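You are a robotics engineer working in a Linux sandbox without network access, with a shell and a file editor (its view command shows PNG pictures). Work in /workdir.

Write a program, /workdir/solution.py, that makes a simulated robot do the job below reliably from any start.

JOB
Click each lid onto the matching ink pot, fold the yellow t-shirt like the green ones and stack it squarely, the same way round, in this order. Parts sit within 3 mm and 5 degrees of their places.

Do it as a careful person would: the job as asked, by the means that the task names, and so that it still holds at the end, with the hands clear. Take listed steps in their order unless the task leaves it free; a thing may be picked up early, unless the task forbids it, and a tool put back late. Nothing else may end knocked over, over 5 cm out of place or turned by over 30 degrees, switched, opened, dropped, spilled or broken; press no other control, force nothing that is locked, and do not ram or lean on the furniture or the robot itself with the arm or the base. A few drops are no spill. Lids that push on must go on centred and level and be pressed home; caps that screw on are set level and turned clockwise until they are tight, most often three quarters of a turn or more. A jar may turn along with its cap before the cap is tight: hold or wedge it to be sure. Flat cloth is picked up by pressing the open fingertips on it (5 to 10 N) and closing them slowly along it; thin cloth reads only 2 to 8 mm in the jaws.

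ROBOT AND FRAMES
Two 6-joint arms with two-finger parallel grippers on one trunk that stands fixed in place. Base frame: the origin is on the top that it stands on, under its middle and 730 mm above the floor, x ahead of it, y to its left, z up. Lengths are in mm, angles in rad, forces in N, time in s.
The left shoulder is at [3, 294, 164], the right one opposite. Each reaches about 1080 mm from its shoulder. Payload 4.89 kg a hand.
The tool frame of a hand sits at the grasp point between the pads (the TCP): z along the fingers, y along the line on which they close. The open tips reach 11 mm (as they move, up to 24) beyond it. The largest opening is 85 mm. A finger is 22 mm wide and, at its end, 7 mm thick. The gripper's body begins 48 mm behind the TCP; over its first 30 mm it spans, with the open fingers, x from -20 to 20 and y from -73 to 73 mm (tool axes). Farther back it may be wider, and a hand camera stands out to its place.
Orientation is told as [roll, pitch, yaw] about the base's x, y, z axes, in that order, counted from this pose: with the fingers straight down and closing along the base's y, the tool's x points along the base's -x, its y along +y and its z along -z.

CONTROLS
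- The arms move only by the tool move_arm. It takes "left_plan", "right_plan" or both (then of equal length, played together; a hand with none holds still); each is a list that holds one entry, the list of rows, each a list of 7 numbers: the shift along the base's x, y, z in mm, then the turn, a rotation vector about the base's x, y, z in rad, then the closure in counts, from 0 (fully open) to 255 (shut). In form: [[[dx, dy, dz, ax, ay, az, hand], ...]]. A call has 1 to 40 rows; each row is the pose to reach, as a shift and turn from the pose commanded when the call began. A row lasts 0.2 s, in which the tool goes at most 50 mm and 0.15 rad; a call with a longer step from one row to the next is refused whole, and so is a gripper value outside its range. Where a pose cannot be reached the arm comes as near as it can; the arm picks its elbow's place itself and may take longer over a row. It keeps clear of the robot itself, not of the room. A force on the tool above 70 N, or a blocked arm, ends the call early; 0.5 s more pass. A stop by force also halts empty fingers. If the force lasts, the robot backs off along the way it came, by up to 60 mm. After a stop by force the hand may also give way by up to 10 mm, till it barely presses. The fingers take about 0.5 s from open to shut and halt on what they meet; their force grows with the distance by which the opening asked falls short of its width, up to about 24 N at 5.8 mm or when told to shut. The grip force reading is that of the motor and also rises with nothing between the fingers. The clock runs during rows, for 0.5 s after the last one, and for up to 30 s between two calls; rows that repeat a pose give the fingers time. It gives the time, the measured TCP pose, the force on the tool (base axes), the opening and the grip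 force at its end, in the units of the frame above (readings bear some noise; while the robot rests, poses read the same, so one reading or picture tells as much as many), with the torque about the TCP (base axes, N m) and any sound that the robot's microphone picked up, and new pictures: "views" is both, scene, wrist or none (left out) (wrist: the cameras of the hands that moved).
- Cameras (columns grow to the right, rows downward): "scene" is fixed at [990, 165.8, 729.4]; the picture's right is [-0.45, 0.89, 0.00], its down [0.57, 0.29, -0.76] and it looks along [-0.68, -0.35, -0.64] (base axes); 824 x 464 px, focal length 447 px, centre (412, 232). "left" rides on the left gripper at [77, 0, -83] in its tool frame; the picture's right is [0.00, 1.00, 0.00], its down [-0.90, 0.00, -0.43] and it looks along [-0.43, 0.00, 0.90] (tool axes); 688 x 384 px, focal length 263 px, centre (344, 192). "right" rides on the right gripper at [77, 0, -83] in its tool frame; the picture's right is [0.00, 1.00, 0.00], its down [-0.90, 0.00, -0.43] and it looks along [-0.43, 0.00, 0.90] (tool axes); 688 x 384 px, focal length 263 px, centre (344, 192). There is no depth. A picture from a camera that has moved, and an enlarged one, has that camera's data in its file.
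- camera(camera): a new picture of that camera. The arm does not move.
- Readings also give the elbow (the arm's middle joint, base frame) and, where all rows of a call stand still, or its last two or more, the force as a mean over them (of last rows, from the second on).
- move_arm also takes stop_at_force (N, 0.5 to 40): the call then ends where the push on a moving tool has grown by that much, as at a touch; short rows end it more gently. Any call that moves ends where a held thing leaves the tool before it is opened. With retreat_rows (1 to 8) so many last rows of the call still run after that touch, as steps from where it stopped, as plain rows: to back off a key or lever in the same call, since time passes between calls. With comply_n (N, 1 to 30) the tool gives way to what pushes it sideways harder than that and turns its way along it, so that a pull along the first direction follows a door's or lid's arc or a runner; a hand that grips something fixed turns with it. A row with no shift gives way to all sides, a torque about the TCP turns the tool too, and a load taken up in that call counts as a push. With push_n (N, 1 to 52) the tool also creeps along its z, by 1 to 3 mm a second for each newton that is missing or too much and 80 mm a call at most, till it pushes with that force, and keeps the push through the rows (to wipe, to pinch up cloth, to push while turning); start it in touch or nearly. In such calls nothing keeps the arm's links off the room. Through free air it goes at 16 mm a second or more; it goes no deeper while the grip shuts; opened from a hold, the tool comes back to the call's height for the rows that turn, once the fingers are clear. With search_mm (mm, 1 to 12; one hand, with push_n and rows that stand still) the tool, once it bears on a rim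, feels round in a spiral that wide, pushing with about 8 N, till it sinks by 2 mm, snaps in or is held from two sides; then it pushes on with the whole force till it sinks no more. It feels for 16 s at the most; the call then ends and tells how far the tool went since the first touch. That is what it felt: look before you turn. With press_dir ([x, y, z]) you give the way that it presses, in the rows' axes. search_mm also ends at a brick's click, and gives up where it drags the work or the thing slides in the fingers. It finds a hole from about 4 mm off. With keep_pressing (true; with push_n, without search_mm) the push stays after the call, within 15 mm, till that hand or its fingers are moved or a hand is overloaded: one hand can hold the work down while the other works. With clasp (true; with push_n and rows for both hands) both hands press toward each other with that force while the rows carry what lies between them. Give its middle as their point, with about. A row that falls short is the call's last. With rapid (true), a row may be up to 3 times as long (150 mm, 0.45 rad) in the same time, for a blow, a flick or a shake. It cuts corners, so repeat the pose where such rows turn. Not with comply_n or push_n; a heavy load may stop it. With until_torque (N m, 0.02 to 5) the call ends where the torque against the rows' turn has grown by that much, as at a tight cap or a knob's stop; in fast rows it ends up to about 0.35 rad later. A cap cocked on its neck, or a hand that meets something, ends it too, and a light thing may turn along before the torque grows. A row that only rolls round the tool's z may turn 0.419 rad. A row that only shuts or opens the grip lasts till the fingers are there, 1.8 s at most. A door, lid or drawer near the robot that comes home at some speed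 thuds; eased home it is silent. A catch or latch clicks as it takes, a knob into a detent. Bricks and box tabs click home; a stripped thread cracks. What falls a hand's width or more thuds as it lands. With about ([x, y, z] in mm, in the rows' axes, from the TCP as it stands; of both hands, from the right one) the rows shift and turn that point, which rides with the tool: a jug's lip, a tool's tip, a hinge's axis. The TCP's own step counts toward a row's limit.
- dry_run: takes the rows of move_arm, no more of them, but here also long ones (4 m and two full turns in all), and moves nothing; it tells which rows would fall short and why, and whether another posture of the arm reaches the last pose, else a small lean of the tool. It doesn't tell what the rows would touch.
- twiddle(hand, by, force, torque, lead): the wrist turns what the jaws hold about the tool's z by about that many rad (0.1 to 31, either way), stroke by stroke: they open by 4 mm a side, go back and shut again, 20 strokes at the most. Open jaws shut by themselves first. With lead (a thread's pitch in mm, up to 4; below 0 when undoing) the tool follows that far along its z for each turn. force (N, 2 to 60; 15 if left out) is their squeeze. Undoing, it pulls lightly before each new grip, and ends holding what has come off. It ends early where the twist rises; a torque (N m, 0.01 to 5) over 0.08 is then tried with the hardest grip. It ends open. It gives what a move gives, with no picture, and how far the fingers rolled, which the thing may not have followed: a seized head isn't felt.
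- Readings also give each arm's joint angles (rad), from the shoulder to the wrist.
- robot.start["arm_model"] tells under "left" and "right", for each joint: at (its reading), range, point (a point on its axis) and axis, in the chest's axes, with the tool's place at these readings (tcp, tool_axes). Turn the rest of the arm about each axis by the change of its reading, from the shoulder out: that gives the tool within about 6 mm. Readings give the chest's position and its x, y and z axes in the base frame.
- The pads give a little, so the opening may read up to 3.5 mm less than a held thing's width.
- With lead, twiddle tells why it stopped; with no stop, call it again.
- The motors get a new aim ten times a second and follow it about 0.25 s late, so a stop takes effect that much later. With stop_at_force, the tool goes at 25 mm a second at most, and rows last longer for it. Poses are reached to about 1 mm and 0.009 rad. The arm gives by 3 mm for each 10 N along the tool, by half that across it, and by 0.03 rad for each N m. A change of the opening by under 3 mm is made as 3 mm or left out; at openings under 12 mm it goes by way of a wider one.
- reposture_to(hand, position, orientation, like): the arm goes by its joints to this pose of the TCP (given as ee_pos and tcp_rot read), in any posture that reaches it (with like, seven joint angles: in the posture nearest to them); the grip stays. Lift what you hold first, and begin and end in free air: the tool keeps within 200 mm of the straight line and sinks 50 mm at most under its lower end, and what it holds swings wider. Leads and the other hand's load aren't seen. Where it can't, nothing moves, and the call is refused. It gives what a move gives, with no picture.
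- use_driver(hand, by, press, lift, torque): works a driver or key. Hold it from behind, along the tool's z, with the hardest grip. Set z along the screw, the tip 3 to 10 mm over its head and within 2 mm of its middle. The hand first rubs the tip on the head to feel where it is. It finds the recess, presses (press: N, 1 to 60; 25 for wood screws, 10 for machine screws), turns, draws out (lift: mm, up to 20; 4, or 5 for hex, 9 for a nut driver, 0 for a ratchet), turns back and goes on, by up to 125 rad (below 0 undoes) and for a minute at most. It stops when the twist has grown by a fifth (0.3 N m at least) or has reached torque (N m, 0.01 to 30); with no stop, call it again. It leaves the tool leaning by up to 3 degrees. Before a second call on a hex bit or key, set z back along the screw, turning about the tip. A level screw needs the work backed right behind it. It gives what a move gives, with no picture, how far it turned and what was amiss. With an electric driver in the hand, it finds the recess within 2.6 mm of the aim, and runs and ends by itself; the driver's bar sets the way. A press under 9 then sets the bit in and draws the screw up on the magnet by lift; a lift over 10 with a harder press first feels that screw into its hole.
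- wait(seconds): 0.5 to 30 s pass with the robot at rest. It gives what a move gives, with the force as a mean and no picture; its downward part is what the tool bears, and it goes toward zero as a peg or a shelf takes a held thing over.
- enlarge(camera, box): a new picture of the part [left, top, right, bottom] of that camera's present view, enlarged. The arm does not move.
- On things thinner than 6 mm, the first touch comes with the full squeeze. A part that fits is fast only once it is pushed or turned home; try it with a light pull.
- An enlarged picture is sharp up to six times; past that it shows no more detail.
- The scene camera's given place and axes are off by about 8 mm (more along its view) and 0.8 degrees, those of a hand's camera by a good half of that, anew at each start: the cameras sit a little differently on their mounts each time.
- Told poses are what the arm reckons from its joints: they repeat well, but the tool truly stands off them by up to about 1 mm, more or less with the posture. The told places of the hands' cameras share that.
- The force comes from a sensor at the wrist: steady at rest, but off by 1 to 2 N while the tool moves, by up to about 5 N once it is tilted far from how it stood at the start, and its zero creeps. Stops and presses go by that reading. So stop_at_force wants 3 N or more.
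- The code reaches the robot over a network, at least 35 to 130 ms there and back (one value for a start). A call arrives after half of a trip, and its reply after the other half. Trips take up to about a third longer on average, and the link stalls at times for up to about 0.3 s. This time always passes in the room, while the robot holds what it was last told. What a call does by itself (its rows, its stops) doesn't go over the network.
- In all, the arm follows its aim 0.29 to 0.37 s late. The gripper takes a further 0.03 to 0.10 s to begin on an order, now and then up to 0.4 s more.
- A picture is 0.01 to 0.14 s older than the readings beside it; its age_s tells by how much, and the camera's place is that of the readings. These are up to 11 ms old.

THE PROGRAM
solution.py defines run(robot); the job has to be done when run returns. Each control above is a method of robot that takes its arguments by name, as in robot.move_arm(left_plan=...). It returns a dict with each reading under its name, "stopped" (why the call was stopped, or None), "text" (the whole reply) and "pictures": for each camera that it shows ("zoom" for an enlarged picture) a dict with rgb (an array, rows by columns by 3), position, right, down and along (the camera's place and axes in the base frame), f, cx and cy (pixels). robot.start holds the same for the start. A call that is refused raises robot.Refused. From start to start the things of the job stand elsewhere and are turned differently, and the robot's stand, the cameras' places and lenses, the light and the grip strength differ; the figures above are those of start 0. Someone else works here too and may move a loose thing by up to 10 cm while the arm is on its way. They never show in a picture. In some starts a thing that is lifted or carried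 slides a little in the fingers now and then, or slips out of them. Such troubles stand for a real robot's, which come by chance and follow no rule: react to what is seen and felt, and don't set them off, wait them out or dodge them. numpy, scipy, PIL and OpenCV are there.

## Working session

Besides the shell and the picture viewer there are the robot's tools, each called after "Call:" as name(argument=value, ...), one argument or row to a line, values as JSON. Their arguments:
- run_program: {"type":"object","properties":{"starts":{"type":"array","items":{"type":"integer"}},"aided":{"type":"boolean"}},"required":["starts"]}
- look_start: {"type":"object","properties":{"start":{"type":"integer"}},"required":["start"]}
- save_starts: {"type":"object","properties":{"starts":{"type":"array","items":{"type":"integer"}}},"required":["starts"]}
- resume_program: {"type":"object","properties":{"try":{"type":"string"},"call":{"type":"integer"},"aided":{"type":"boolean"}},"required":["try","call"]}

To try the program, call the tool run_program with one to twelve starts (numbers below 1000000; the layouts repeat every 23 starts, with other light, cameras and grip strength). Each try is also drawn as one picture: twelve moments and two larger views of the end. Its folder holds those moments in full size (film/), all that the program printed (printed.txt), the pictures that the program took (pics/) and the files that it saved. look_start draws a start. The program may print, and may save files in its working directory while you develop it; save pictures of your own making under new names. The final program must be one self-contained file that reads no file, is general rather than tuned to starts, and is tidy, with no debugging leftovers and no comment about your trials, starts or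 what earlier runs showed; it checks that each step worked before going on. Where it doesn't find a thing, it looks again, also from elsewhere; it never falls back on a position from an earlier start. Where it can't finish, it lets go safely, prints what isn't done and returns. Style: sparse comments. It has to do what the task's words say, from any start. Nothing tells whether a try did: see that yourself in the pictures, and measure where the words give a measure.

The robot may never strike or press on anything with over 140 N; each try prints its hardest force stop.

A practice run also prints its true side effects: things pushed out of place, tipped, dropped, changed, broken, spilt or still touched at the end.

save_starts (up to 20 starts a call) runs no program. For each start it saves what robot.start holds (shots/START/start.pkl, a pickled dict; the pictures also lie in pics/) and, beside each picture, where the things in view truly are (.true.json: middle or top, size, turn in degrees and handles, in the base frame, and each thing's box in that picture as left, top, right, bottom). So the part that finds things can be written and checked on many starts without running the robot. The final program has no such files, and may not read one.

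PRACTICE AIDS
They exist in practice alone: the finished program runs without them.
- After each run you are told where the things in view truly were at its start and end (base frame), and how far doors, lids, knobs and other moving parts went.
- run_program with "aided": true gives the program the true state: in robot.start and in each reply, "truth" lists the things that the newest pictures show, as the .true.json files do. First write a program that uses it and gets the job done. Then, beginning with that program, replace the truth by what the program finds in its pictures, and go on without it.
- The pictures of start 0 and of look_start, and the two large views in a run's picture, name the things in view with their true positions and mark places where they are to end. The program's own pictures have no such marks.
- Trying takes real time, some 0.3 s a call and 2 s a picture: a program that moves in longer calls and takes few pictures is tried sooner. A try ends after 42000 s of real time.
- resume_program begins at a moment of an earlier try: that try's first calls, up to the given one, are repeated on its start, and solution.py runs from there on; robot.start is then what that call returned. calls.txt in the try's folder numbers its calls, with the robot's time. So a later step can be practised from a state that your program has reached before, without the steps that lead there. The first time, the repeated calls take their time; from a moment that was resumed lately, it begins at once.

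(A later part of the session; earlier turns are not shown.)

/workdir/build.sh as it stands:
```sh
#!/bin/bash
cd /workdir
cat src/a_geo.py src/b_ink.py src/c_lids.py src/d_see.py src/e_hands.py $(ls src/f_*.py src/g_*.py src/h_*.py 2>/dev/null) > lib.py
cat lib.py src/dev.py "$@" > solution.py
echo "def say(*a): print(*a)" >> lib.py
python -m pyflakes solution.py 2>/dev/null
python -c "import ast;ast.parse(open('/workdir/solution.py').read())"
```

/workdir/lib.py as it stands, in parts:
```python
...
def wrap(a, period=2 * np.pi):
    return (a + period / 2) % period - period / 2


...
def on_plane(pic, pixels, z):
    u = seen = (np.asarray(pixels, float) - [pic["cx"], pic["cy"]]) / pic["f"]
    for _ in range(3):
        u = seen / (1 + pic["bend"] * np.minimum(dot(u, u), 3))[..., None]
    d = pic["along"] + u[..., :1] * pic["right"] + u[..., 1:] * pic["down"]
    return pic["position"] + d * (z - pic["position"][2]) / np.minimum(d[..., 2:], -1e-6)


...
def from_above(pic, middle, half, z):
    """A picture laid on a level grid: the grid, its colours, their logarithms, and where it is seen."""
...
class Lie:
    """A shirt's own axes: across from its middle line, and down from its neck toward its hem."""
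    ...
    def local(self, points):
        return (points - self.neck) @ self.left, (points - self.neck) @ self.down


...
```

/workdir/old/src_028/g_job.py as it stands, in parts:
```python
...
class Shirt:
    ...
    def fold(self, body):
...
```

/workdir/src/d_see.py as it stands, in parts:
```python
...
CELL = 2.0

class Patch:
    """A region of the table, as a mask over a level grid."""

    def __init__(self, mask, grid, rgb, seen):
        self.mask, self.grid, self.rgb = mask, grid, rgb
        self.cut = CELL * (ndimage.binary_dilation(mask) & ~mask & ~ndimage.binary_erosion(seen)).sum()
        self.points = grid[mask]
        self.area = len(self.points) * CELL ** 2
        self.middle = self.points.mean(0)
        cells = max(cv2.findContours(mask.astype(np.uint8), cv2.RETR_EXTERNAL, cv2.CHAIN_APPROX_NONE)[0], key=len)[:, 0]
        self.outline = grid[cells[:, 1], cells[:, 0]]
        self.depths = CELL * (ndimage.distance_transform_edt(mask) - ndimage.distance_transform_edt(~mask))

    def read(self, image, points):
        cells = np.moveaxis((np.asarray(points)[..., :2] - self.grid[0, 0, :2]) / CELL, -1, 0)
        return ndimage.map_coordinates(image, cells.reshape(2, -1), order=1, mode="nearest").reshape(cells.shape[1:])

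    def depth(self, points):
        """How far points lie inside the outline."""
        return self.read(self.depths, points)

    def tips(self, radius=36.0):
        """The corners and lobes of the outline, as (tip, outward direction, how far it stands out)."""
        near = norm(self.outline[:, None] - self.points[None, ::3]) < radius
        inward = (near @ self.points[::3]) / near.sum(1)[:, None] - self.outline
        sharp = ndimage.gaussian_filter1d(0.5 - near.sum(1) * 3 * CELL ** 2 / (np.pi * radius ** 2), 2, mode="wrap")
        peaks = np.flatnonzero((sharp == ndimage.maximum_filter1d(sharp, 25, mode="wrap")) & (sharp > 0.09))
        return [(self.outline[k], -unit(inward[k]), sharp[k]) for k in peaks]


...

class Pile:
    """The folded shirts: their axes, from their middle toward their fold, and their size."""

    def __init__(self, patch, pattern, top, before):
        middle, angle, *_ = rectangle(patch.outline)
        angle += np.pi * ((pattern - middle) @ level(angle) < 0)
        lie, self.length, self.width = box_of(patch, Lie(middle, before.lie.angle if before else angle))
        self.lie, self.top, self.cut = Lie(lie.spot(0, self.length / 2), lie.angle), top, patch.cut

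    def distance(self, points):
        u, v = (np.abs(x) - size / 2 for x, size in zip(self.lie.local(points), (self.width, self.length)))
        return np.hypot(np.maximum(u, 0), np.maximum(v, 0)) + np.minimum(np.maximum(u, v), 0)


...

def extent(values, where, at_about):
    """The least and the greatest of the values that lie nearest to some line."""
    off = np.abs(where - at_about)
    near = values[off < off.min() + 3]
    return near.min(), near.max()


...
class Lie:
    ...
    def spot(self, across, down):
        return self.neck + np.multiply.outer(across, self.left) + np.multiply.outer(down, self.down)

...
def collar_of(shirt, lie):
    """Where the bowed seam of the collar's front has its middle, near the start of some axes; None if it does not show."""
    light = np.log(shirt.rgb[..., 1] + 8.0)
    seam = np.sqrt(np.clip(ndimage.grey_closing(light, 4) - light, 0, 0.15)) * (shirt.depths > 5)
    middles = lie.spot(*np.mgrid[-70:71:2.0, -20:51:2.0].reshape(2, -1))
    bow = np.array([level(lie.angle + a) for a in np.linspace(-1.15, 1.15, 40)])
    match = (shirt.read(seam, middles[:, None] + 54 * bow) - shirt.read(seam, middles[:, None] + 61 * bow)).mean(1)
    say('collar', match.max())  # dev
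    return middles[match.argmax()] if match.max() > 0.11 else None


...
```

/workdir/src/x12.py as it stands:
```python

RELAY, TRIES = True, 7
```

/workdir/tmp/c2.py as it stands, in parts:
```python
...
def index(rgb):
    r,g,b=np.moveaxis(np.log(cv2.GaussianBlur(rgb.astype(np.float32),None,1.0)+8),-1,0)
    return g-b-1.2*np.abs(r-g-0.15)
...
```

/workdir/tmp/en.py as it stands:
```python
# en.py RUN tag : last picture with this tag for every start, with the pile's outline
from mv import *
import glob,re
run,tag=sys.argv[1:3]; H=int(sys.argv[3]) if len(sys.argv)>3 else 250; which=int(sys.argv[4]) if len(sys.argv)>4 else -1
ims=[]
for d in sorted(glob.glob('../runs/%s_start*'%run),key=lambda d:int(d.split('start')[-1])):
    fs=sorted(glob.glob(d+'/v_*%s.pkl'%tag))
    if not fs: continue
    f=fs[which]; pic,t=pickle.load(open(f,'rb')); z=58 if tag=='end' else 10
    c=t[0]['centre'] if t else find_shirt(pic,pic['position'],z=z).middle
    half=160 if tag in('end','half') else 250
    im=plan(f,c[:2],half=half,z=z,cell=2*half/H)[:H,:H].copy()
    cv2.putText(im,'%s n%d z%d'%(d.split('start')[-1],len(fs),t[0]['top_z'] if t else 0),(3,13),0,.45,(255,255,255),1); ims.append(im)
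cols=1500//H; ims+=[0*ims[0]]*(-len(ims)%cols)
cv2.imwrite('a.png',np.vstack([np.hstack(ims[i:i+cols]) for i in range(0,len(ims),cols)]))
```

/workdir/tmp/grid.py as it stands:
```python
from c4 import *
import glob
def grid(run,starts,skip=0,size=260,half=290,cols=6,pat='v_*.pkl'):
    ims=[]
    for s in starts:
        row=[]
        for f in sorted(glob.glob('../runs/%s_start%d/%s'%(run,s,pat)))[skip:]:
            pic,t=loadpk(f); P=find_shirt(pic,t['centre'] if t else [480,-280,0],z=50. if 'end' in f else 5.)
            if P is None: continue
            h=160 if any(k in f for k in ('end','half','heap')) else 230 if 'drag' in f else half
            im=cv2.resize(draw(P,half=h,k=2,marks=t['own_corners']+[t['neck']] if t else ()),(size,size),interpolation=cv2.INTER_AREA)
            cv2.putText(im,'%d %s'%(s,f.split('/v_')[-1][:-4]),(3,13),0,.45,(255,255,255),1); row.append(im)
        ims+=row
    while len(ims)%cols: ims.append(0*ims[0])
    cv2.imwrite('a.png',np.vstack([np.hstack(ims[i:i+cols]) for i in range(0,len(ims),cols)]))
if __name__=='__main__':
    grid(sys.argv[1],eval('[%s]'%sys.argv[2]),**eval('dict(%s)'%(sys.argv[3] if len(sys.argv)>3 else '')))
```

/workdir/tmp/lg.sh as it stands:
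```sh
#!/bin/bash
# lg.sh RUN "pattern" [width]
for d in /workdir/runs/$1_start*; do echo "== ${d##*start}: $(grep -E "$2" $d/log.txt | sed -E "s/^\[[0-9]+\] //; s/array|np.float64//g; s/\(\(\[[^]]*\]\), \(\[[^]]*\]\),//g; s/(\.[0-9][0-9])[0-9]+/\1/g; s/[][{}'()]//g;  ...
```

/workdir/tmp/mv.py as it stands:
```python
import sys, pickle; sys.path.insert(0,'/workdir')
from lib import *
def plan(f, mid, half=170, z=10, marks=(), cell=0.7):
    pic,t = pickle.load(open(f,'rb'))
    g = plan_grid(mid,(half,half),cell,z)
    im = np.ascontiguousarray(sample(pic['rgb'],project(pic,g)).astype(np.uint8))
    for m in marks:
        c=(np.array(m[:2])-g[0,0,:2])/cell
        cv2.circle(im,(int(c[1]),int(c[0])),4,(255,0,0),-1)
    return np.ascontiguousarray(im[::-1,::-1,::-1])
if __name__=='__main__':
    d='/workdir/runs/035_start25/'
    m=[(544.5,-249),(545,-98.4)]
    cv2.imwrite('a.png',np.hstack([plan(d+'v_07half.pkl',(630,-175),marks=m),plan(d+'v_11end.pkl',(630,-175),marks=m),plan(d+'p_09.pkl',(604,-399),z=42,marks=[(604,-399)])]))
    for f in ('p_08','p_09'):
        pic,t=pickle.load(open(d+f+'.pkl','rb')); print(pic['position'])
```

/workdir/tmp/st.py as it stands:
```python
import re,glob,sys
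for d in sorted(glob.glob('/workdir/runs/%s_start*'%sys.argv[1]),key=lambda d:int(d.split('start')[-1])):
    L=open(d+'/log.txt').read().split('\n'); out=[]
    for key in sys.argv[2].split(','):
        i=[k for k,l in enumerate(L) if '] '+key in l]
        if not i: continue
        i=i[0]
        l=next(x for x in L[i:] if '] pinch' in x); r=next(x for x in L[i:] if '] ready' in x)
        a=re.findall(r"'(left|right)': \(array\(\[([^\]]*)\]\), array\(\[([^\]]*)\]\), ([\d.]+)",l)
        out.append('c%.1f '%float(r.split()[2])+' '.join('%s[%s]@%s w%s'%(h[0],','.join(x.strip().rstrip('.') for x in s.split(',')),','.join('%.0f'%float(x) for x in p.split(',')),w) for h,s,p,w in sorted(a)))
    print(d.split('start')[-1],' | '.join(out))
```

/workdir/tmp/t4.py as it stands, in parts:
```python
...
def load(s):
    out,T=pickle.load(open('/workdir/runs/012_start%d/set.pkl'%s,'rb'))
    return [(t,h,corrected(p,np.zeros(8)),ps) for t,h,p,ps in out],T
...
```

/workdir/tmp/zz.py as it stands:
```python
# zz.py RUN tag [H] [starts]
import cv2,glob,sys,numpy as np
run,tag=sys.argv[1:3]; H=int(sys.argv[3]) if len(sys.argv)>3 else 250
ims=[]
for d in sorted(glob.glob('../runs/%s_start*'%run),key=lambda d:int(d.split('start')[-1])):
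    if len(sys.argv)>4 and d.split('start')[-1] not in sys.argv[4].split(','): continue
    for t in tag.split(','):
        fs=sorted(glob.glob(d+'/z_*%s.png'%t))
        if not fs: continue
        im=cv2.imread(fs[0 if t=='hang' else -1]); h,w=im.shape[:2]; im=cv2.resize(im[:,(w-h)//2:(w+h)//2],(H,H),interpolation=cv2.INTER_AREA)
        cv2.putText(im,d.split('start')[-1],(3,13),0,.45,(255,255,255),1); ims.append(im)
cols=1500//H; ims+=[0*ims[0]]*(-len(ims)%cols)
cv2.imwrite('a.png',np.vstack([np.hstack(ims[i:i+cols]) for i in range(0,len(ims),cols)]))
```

View /workdir/tmp/a.png

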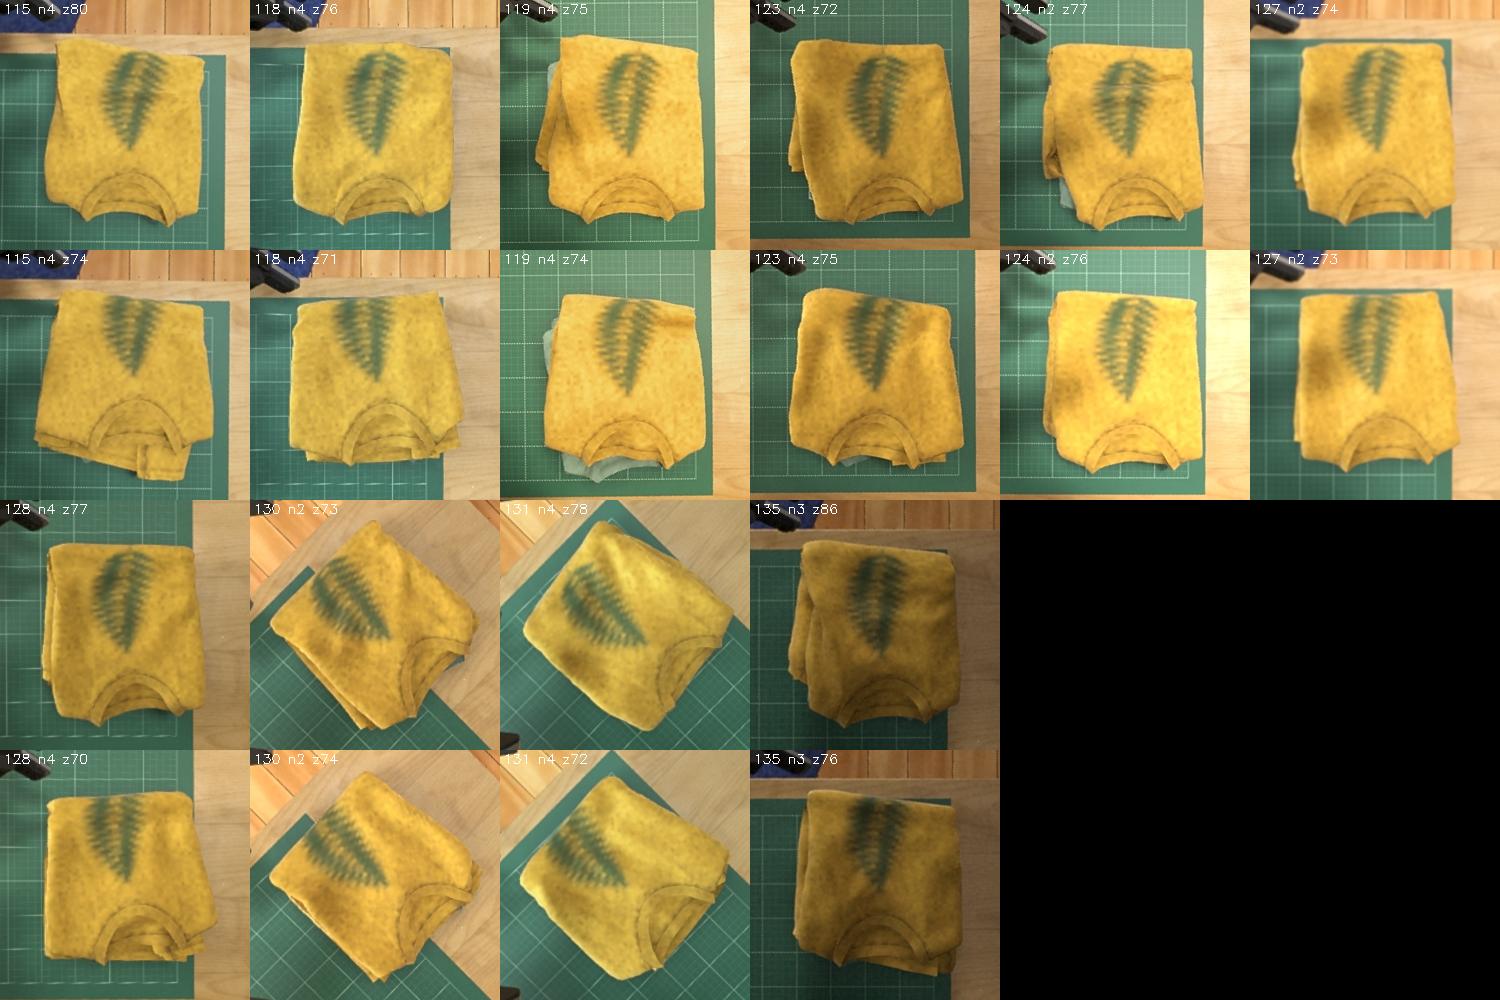

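```bash
cd /workdir/tmp; python ms.py 038; python st.py 038 strip,moves 2>&1 | head -3; sed -i 's/if not i: continue/if not i or not any("] pinch" in x for x in L[i[0]:]): continue/' st.py; python st.py 038 strip,moves | sed -E 's/@[-0-9,]+//g'; python en.py 038 half 245 && cp a.png b.png && python zz.py 038 xx 245 2>/dev/null; sed -i "s/fs\[0 if t=='hang' else -1\]/fs[0]/" zz.py; python zz.py 038 carry 245; python - <<'E'
import cv2,numpy as np
a=cv2.imread('a.png');b=cv2.imread('b.png');cv2.imwrite('a.png',np.vstack([b[:245],a[:245],b[245:],a[245:]]))
E
```

```text
115 neck -8 L [91 93 93 94 92] R [-97 -91 -93 -95 -95] hands [[76, -82], [89, -86]] | neck -8 L [106 106 106 103] R [-94 -93 -90 -92]
118 neck -8 L [95 92 87 80 70] R [-94 -93 -87 -78 -74] hands [[54, -62], [73, -73]] | neck -10 L [98 92 94 96] R [-89 -96 -91 -88]
119 neck -2 L [87 90 93 95 94] R [-90 -89 -93 -95 -92] hands [[79, -80], [88, -87]] | neck -2 L [101  99  97  91] R [-91 -92 -94 -95]
123 neck -2 L [91 96 99 91 78] R [-92 -95 -95 -93 -82] hands [[64, -71], [81, -82]] | neck -1 L [102 103 100 102] R [-94 -93 -95 -94]
124 neck 7 L [77 83 91 94 76] R [-79 -85 -90 -92 -88] hands [[68, -74], [86, -86]] | neck 6 L [ 98 101 100  97] R [-104  -87  -90  -91]
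127 neck -0 L [88 92 95 94 84] R [-89 -92 -91 -94 -92] hands [[70, -78], [88, -87]] | neck -0 L [104 101  99  93] R [-88 -91 -91 -92]
128 neck 2 L [92 90 90 93 90] R [-91 -90 -90 -91 -88] hands [[74, -75], [89, -86]] | neck 2 L [107 107 105  99] R [-89 -90 -89 -93]
130 neck -1 L [93 91 91 94 87] R [-88 -93 -93 -89 -89] hands [[-72, 71], [-85, 85]] | neck -0 L [91 93 92 93] R [ -92  -94  -95 -100]
131 neck -3 L [90 89 89 84 91] R [-88 -89 -95 -85 -74] hands [[-59, 70], [-75, 78]] | neck -3 L [92 87 88 88] R [ -88  -90 -100 -102]
135 neck -2 L [ 97  98 103 102  98] R [ -99  -96 -100 -102 -106] hands [[83, -91], [89, -88]] | neck -2 L [104 108 107 104] R [ -99  -98  -99 -100]
115 c2.4 l[0,0.6,0.3,1]@209,-43,5 w3.6 r[1,0.3,-0.3,1]@171,-203,8 w2.8 | c2.8 l[0,0.3,0.6,0.5]@426,-73,6 w6.4 r[1,0,0,1]@400,-235,7 w7.3
118 c8.0 l[1,0.6,0.6,1]@216,-69,5 w4.0 r[1,0,-0.3,1]@199,-189,3 w3.2 | c2.7 l[1,0.6,0.6,0.5]@429,-88,9 w7.2 r[1,0,0,1]@396,-237,7 w7.5
119 c1.4 l[0,0.3,0.3,0.5]@349,-126,2 w3.6 r[1,0,-0.3,1]@360,-288,3 w3.2 | c3.9 l[0,0.6,0.8,0.5]@565,-119,6 w6.5 r[1,0,0,1]@579,-274,7 w8.3
115 c2.4 l[0,0.6,0.3,1] w3.6 r[1,0.3,-0.3,1] w2.8 | c2.8 l[0,0.3,0.6,0.5] w6.4 r[1,0,0,1] w7.3
118 c8.0 l[1,0.6,0.6,1] w4.0 r[1,0,-0.3,1] w3.2 | c2.7 l[1,0.6,0.6,0.5] w7.2 r[1,0,0,1] w7.5
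119 c1.4 l[0,0.3,0.3,0.5] w3.6 r[1,0,-0.3,1] w3.2 | c3.9 l[0,0.6,0.8,0.5] w6.5 r[1,0,0,1] w8.3
120 
123 c2.3 l[0,0.6,0.6,1] w2.7 r[1,0,-0.3,1] w3.6 | c2.7 l[0,0.3,0.6,0.5] w6.3 r[1,0,0,1] w7.2
124 c2.7 l[0,0.6,0.6,0.5] w2.5 r[1,0,-0.3,1] w7.8 | c2.8 l[0,0.3,0.6,0.5] w7.1 r[1,0,0,1] w8.1
127 c2.7 l[0,0.6,0.6,1] w4.4 r[1,0.3,-0.3,1] w4.4 | c3.9 l[0,0.6,0.8,0.5] w7.5 r[1,0,0,1] w8.1
128 c2.7 l[0,0.6,0.6,1] w2.1 r[1,0.3,-0.3,1] w3.6 | c2.7 l[0,0.6,0.6,0.5] w7.1 r[1,0,0,1] w8.0
130 c3.8 l[0,-0.6,-0.3,1] w3.6 r[0,0.3,0.6,0.5] w3.2 | c1.3 l[0,0.3,0.3,1] w6.8 r[1,0,0,0.5] w7.2
131 c4.3 l[0,-0.6,-0.3,1] w2.3 r[0,0.3,0.8,1] w3.5 | c1.4 l[0,0.3,0.3,1] w6.2 r[1,0,0,0.5] w8.6
135 c3.0 l[0,0.6,0.3,1] w0.0 r[1,0.3,-0.3,1] w1.6 | c3.9 l[0,0.6,0.8,0.5] w6.5 r[1,0,0,1] w6.5
136 
```

View /workdir/tmp/a.png

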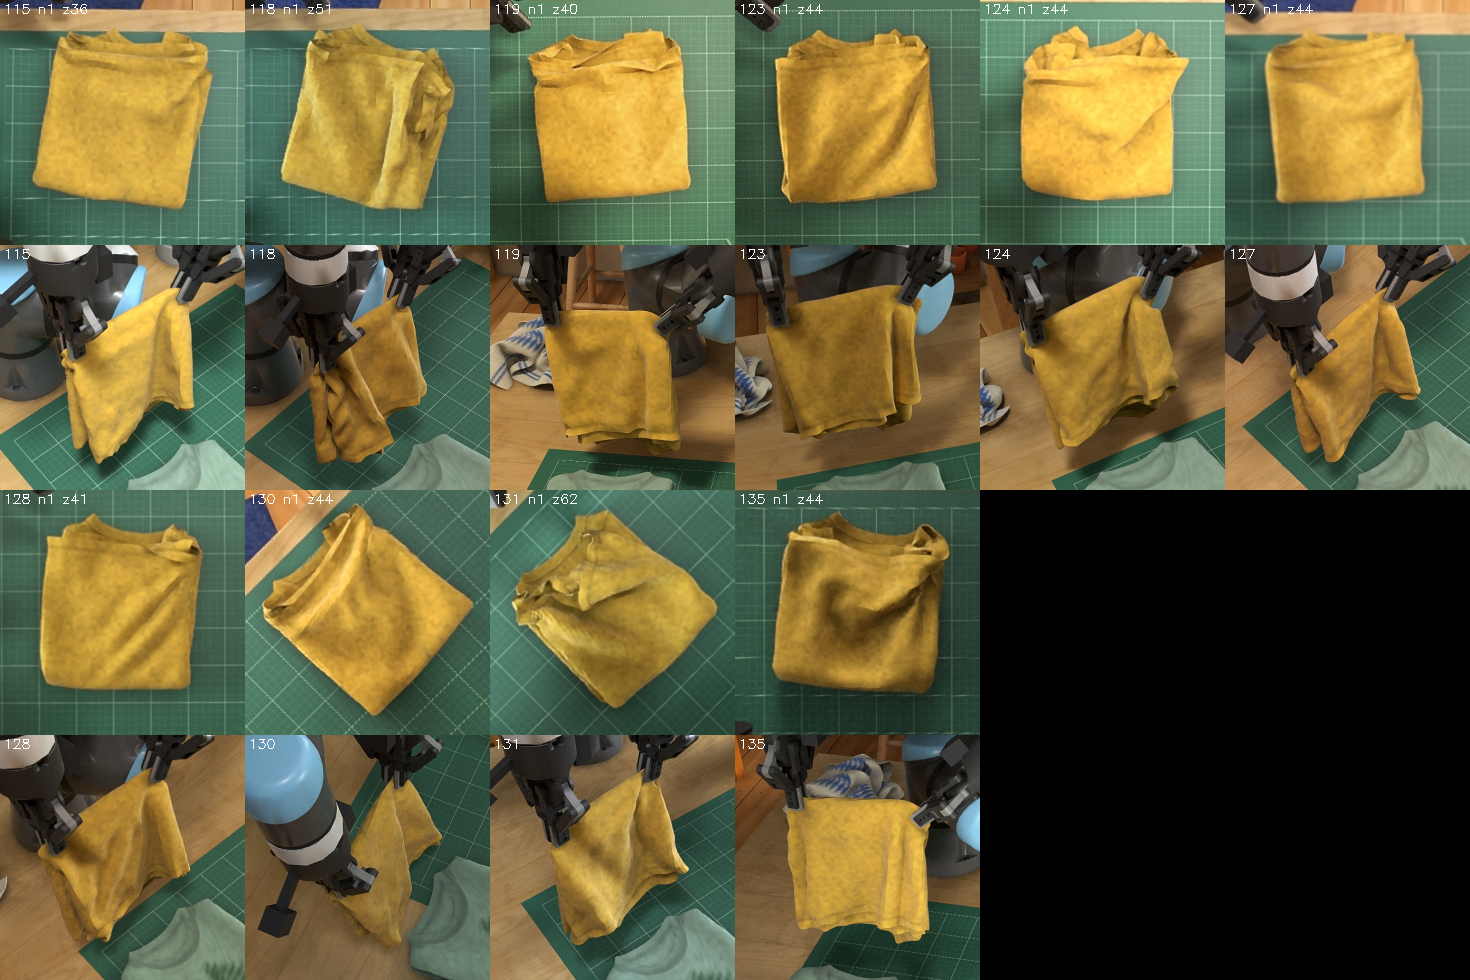

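```bash
cd /workdir/tmp; ./lg.sh 038 "\] pile" 330 | grep -E "119|131|130"; grep -E "shove" ../runs/038_start119/log.txt | cut -c1-300; python - <<'E'
import pickle,glob,cv2,numpy as np
ims=[]
for s,ks in ((120,(0,2)),(136,(0,3)),(119,(0,2))):
    fs=sorted(glob.glob('../runs/038_start%d/p_*.pkl'%s))
    for k in ks: ims.append(cv2.resize(pickle.load(open(fs[k],'rb'))[0]['rgb'][...,::-1],(500,279)))
cv2.imwrite('a.png',np.vstack([np.hstack(ims[0::2]),np.hstack(ims[1::2])]))
E
```

```text
== 119: pile 674.3, -627.5, 4.7, 214, 179, 0.0 671.0, -627.0, 4.0, 670.0, -633.0, 1.0;pile 675. , -626.7, 4.6, 214, 181, 0.0 671.0, -627.0, 4.0, 670.0, -633.0, 1.0;pile 547.8, -410.5, -3.3, 252, 218, 0.0 532.0, -400.0, 5.0, 530.0, -404.0, 2.0;
== 130: pile 685.2, -248.2, 46.3, 217, 180, 0.0 684.0, -250.0, 46.0, 687.0, -251.0, 43.0;pile 685.2, -248.3, 46.0, 217, 180, 0.0 684.0, -250.0, 46.0, 687.0, -251.0, 43.0;pile 641.6, -206.6, 45.7, 219, 180, 0.0 640.0, -208.0, 46.0, 643.0, -209.0, 43.0;
== 131: pile 743.8, -221.8, 52.1, 220, 181, 0.0 744.0, -221.0, 52.0, 750.0, -226.0, 49.0;pile 743.7, -219.9, 52.1, 218, 179, 0.0 744.0, -221.0, 52.0, 750.0, -226.0, 49.0;pile 620., -121., 48.9, 223, 198, 0.0 619.0, -122.0, 52.0, 624.0, -127.0, 49.0;
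[2063] shove right True [-119.6   -9.9   -0. ] [ 0.8 -0.2 -1.1] []
[2078] shove right True [-19.7 239.2   0. ] [-0.2 -1.1 -0.6] []
[3270] shove right True [ -12.2 -208.9   -0. ] [ 0.2  1.  -0.9] []
[3293] shove right False [138.8  -8.1   0. ] [1.6 0.7 5.6] ['stops so far: 1, the hardest at 79 N', 'stopped in row 5 (right hand): the force on the tool passed its limit at 79 N (the readings are from after the stop); the commanded pose is now the me']
    self.shove(((self.home - pile.lie.neck) @ axis) * axis)
  File "solution.py", line 2090, in shove
```

View /workdir/tmp/a.png

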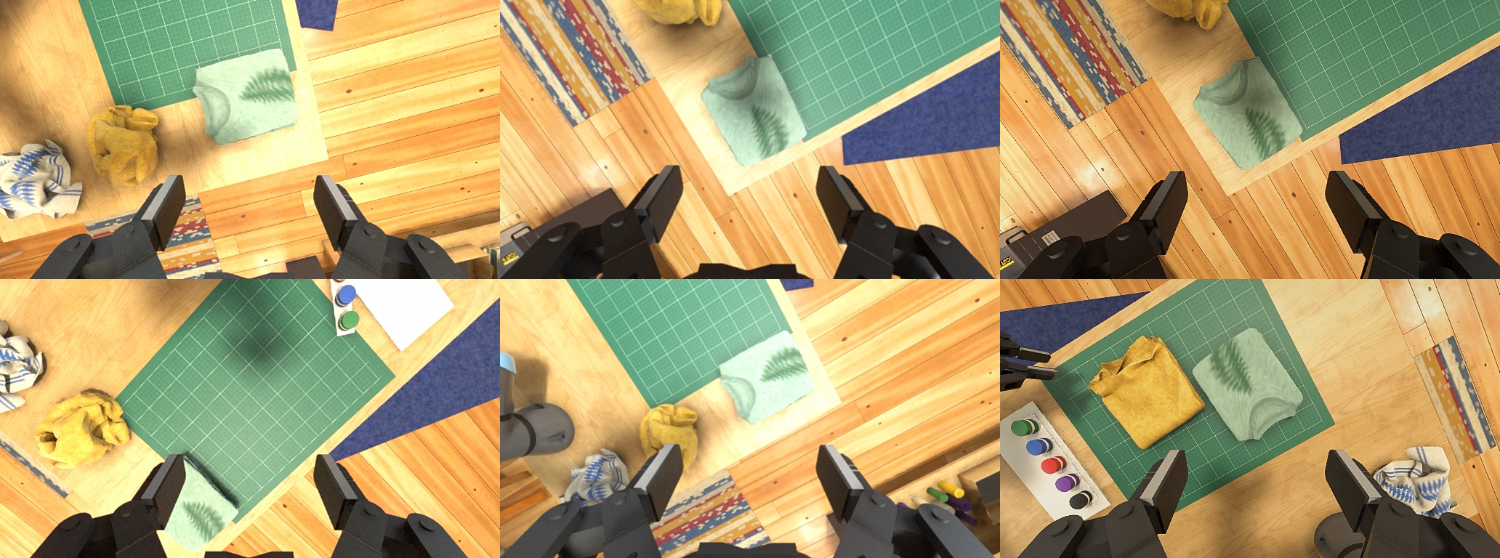

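```bash
cd /workdir/tmp; cat > pc.py <<'E'
from grid import *
np.set_printoptions(precision=2,suppress=True,linewidth=200)
def cases():
    for f in sorted(glob.glob('../runs/03*_start*/p_*.pkl')):
        pic,t=pickle.load(open(f,'rb'))
        t=[x for x in t or [] if x['centre'][2]>20]
        if t: yield f.split('/')[2][1:].replace('_start','.')+f[-7:-4],pic,Lie(t[0]['centre'],np.radians(t[0]['yaw']-90))
if __name__=='__main__':
  rows=[];seenst=set()
  for n,pic,l in cases():
    grid,rgb,(r,g,b),seen=from_above(pic,l.neck,200,42.)
    a,d=l.local(grid); inn=(abs(a)<80)&(abs(d)<90)&seen; ring=((abs(a)>105)|(abs(d)>125))&(abs(a)<140)&(abs(d)<150)&seen
    u=cv2.medianBlur(r-b,3); v=cv2.medianBlur(g-(r+b)/2,3); own=np.median(u[inn])
    wood=ring&(u>own); mat=ring&(u<own)
    if wood.sum()<200 or mat.sum()<200: continue
    rows.append([own,*(np.percentile(u[inn],[3,97])-own),np.percentile(u[wood],15)-own,np.percentile(u[mat],85)-own,np.median(v[inn]),np.median(v[wood]),np.median(v[mat]),np.median((g-r)[inn])])
  print(len(rows),'own lo hi wood mat | v: pile wood mat | g-r'); print(np.percentile(rows,[0,5,50,95,100],axis=0))
E
python pc.py
```

```text
80 own lo hi wood mat | v: pile wood mat | g-r
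[[-0.12 -0.05  0.01  0.11 -0.19  0.11  0.05  0.23  0.09]
 [-0.1  -0.05  0.01  0.17 -0.18  0.12  0.06  0.25  0.1 ]
 [-0.   -0.03  0.03  0.5  -0.15  0.15  0.08  0.29  0.15]
 [ 0.08 -0.03  0.09  0.57 -0.11  0.17  0.14  0.31  0.2 ]
 [ 0.13 -0.02  0.11  0.6  -0.08  0.18  0.28  0.34  0.22]]
```

```bash
cd /workdir && cp -r src old/src_038 && python - <<'E'
f='src/d_see.py'
s=open(f).read()
a=s.index('class Pile:'); b=s.index('def extent(')
s=s[:a]+'''def best_match(read, depth, step, middle, reach, angles):
    """Where a shape, given as the depth inside it on a grid, fits a map best: how well, and the axes at the grid's middle."""
    inner, outer = (depth > 0) & (depth < 28), (depth < 0) & (depth > -28)
    weights = (inner / inner.sum() - outer / outer.sum()).astype(np.float32)
    (rows, columns), more = np.array(depth.shape) // 2, int(reach / step)
    down, across = step * np.mgrid[-rows - more:rows + more + 1, -columns - more:columns + more + 1]
    found = []
    for angle in angles:
        grid = Lie(middle, angle).spot(across, down)
        match = cv2.matchTemplate(read(grid).astype(np.float32), weights, cv2.TM_CCORR)
        row, column = np.unravel_index(match.argmax(), match.shape)
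        found.append((match.max(), Lie(grid[row + rows, column + columns], angle)))
    return max(found, key=lambda fit: fit[0])


def outside(across, down, width, length):
    """How far points lie outside an oblong about the origin."""
    u, v = np.abs(across) - width / 2, np.abs(down) - length / 2
    return np.hypot(np.maximum(u, 0), np.maximum(v, 0)) + np.minimum(np.maximum(u, v), 0)


class Pile:
    """The folded shirts, with axes from their middle toward their fold."""
    width, length, top = 186.0, 224.0, 42.0

    def __init__(self, lie):
        self.lie = lie

    def distance(self, points):
        return outside(*self.lie.local(points), self.width, self.length)


def find_pile(pic, middle):
    """The pile of pale green shirts in a picture: how well it shows, from 0 to 1, and its axes."""
    grid, rgb, (r, g, b), seen = from_above(pic, middle, 400, Pile.top)
    colours = np.dstack([cv2.medianBlur(g - r, 3), cv2.medianBlur(r - b, 3)])
    own, lie = np.array([0.16, 0.0]), Lie(middle, 0.0)
    for leeway, step, reach, turns in (((0.13, 0.19), 6, 260, np.arange(30) * np.pi / 30), ((0.11, 0.11), 3, 60, np.arange(-8, 9) * 0.05),
                                       ((0.11, 0.11), 1, 6, np.arange(-5, 6) * 0.008)):
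        like = np.where(seen, np.clip(2 - 1.5 * (np.abs(colours - own) / leeway).max(-1), 0, 1), 0.5)
        down, across = np.mgrid[-132:133:step, -120:121:step]
        fit, lie = best_match(partial(read, grid, like), -outside(across, down - 7, 181, 206), step, lie.neck, reach, lie.angle + turns)
        on = Pile(lie).distance(grid) < -20
        own = np.median(colours[on], 0)
        if ((colours[on][:, 0] > own[0] + 0.08) * lie.local(grid[on])[1]).sum() < 0:
            lie = Lie(lie.spot(0, 14), lie.angle + np.pi)
    return fit, lie


'''+s[b:]
s=s.replace('''    def read(self, image, points):
        cells = np.moveaxis((np.asarray(points)[..., :2] - self.grid[0, 0, :2]) / CELL, -1, 0)
        return ndimage.map_coordinates(image, cells.reshape(2, -1), order=1, mode="nearest").reshape(cells.shape[1:])

''','').replace('self.read(self.depths, points)','read(self.grid, self.depths, points)').replace('shirt.read(seam,','read(shirt.grid, seam,')
s=s.replace('''class Patch:''','''def read(grid, image, points):
    """The values, at some points, of a map that lies on a level grid."""
    cells = np.moveaxis((np.asarray(points)[..., :2] - grid[0, 0, :2]) / CELL, -1, 0)
    return ndimage.map_coordinates(image, cells.reshape(2, -1), order=1, mode="nearest").reshape(cells.shape[1:])


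class Patch:''')
open(f,'w').write(s)
E
grep -n "def read\|def outside\|[^.]read(" src/[abc]_*.py; ./build.sh src/xdev.py src/x12.py; cd tmp; cat > pc2.py <<'E'
from pc import *
import time
R=[];t0=time.time()
for n,pic,l in cases():
    c=on_plane(pic,[344,150],42.); c=l.neck+np.clip(c-l.neck,-150,150)
    fit,lie=find_pile(pic,c)
    e=[fit,*l.local(lie.neck),np.degrees(wrap(lie.angle-l.angle))]; R.append(e)
    if fit<0.75 or abs(e[1])>5 or abs(e[2])>6 or abs(e[3])>3: print(n,np.round(e,2))
R=np.array(R); print(len(R),(time.time()-t0)/len(R)); print(np.percentile(R[R[:,0]>.7],[0,10,50,90,100],axis=0))
E
python pc2.py
```

```text
37.94_33 [ 0.87  5.68 -8.15  1.08]
37.96_15 [ 0.52 -0.89 -2.38 87.38]
38.119_13 [  0.5   10.3   -2.33 -97.02]
38.120_03 [ 0.4  21.12 13.22 89.41]
38.124_13 [  0.55   3.4   -0.91 -92.97]
38.136_06 [ 0.84  5.66 -0.66  1.54]
80 0.35083810687065126
[[ 0.78 -4.46 -8.15 -2.51]
 [ 0.81 -2.51 -3.69 -1.95]
 [ 0.83  0.56 -1.66 -0.9 ]
 [ 0.86  3.55  0.12  0.73]
 [ 0.89  5.68  0.65  1.71]]
```

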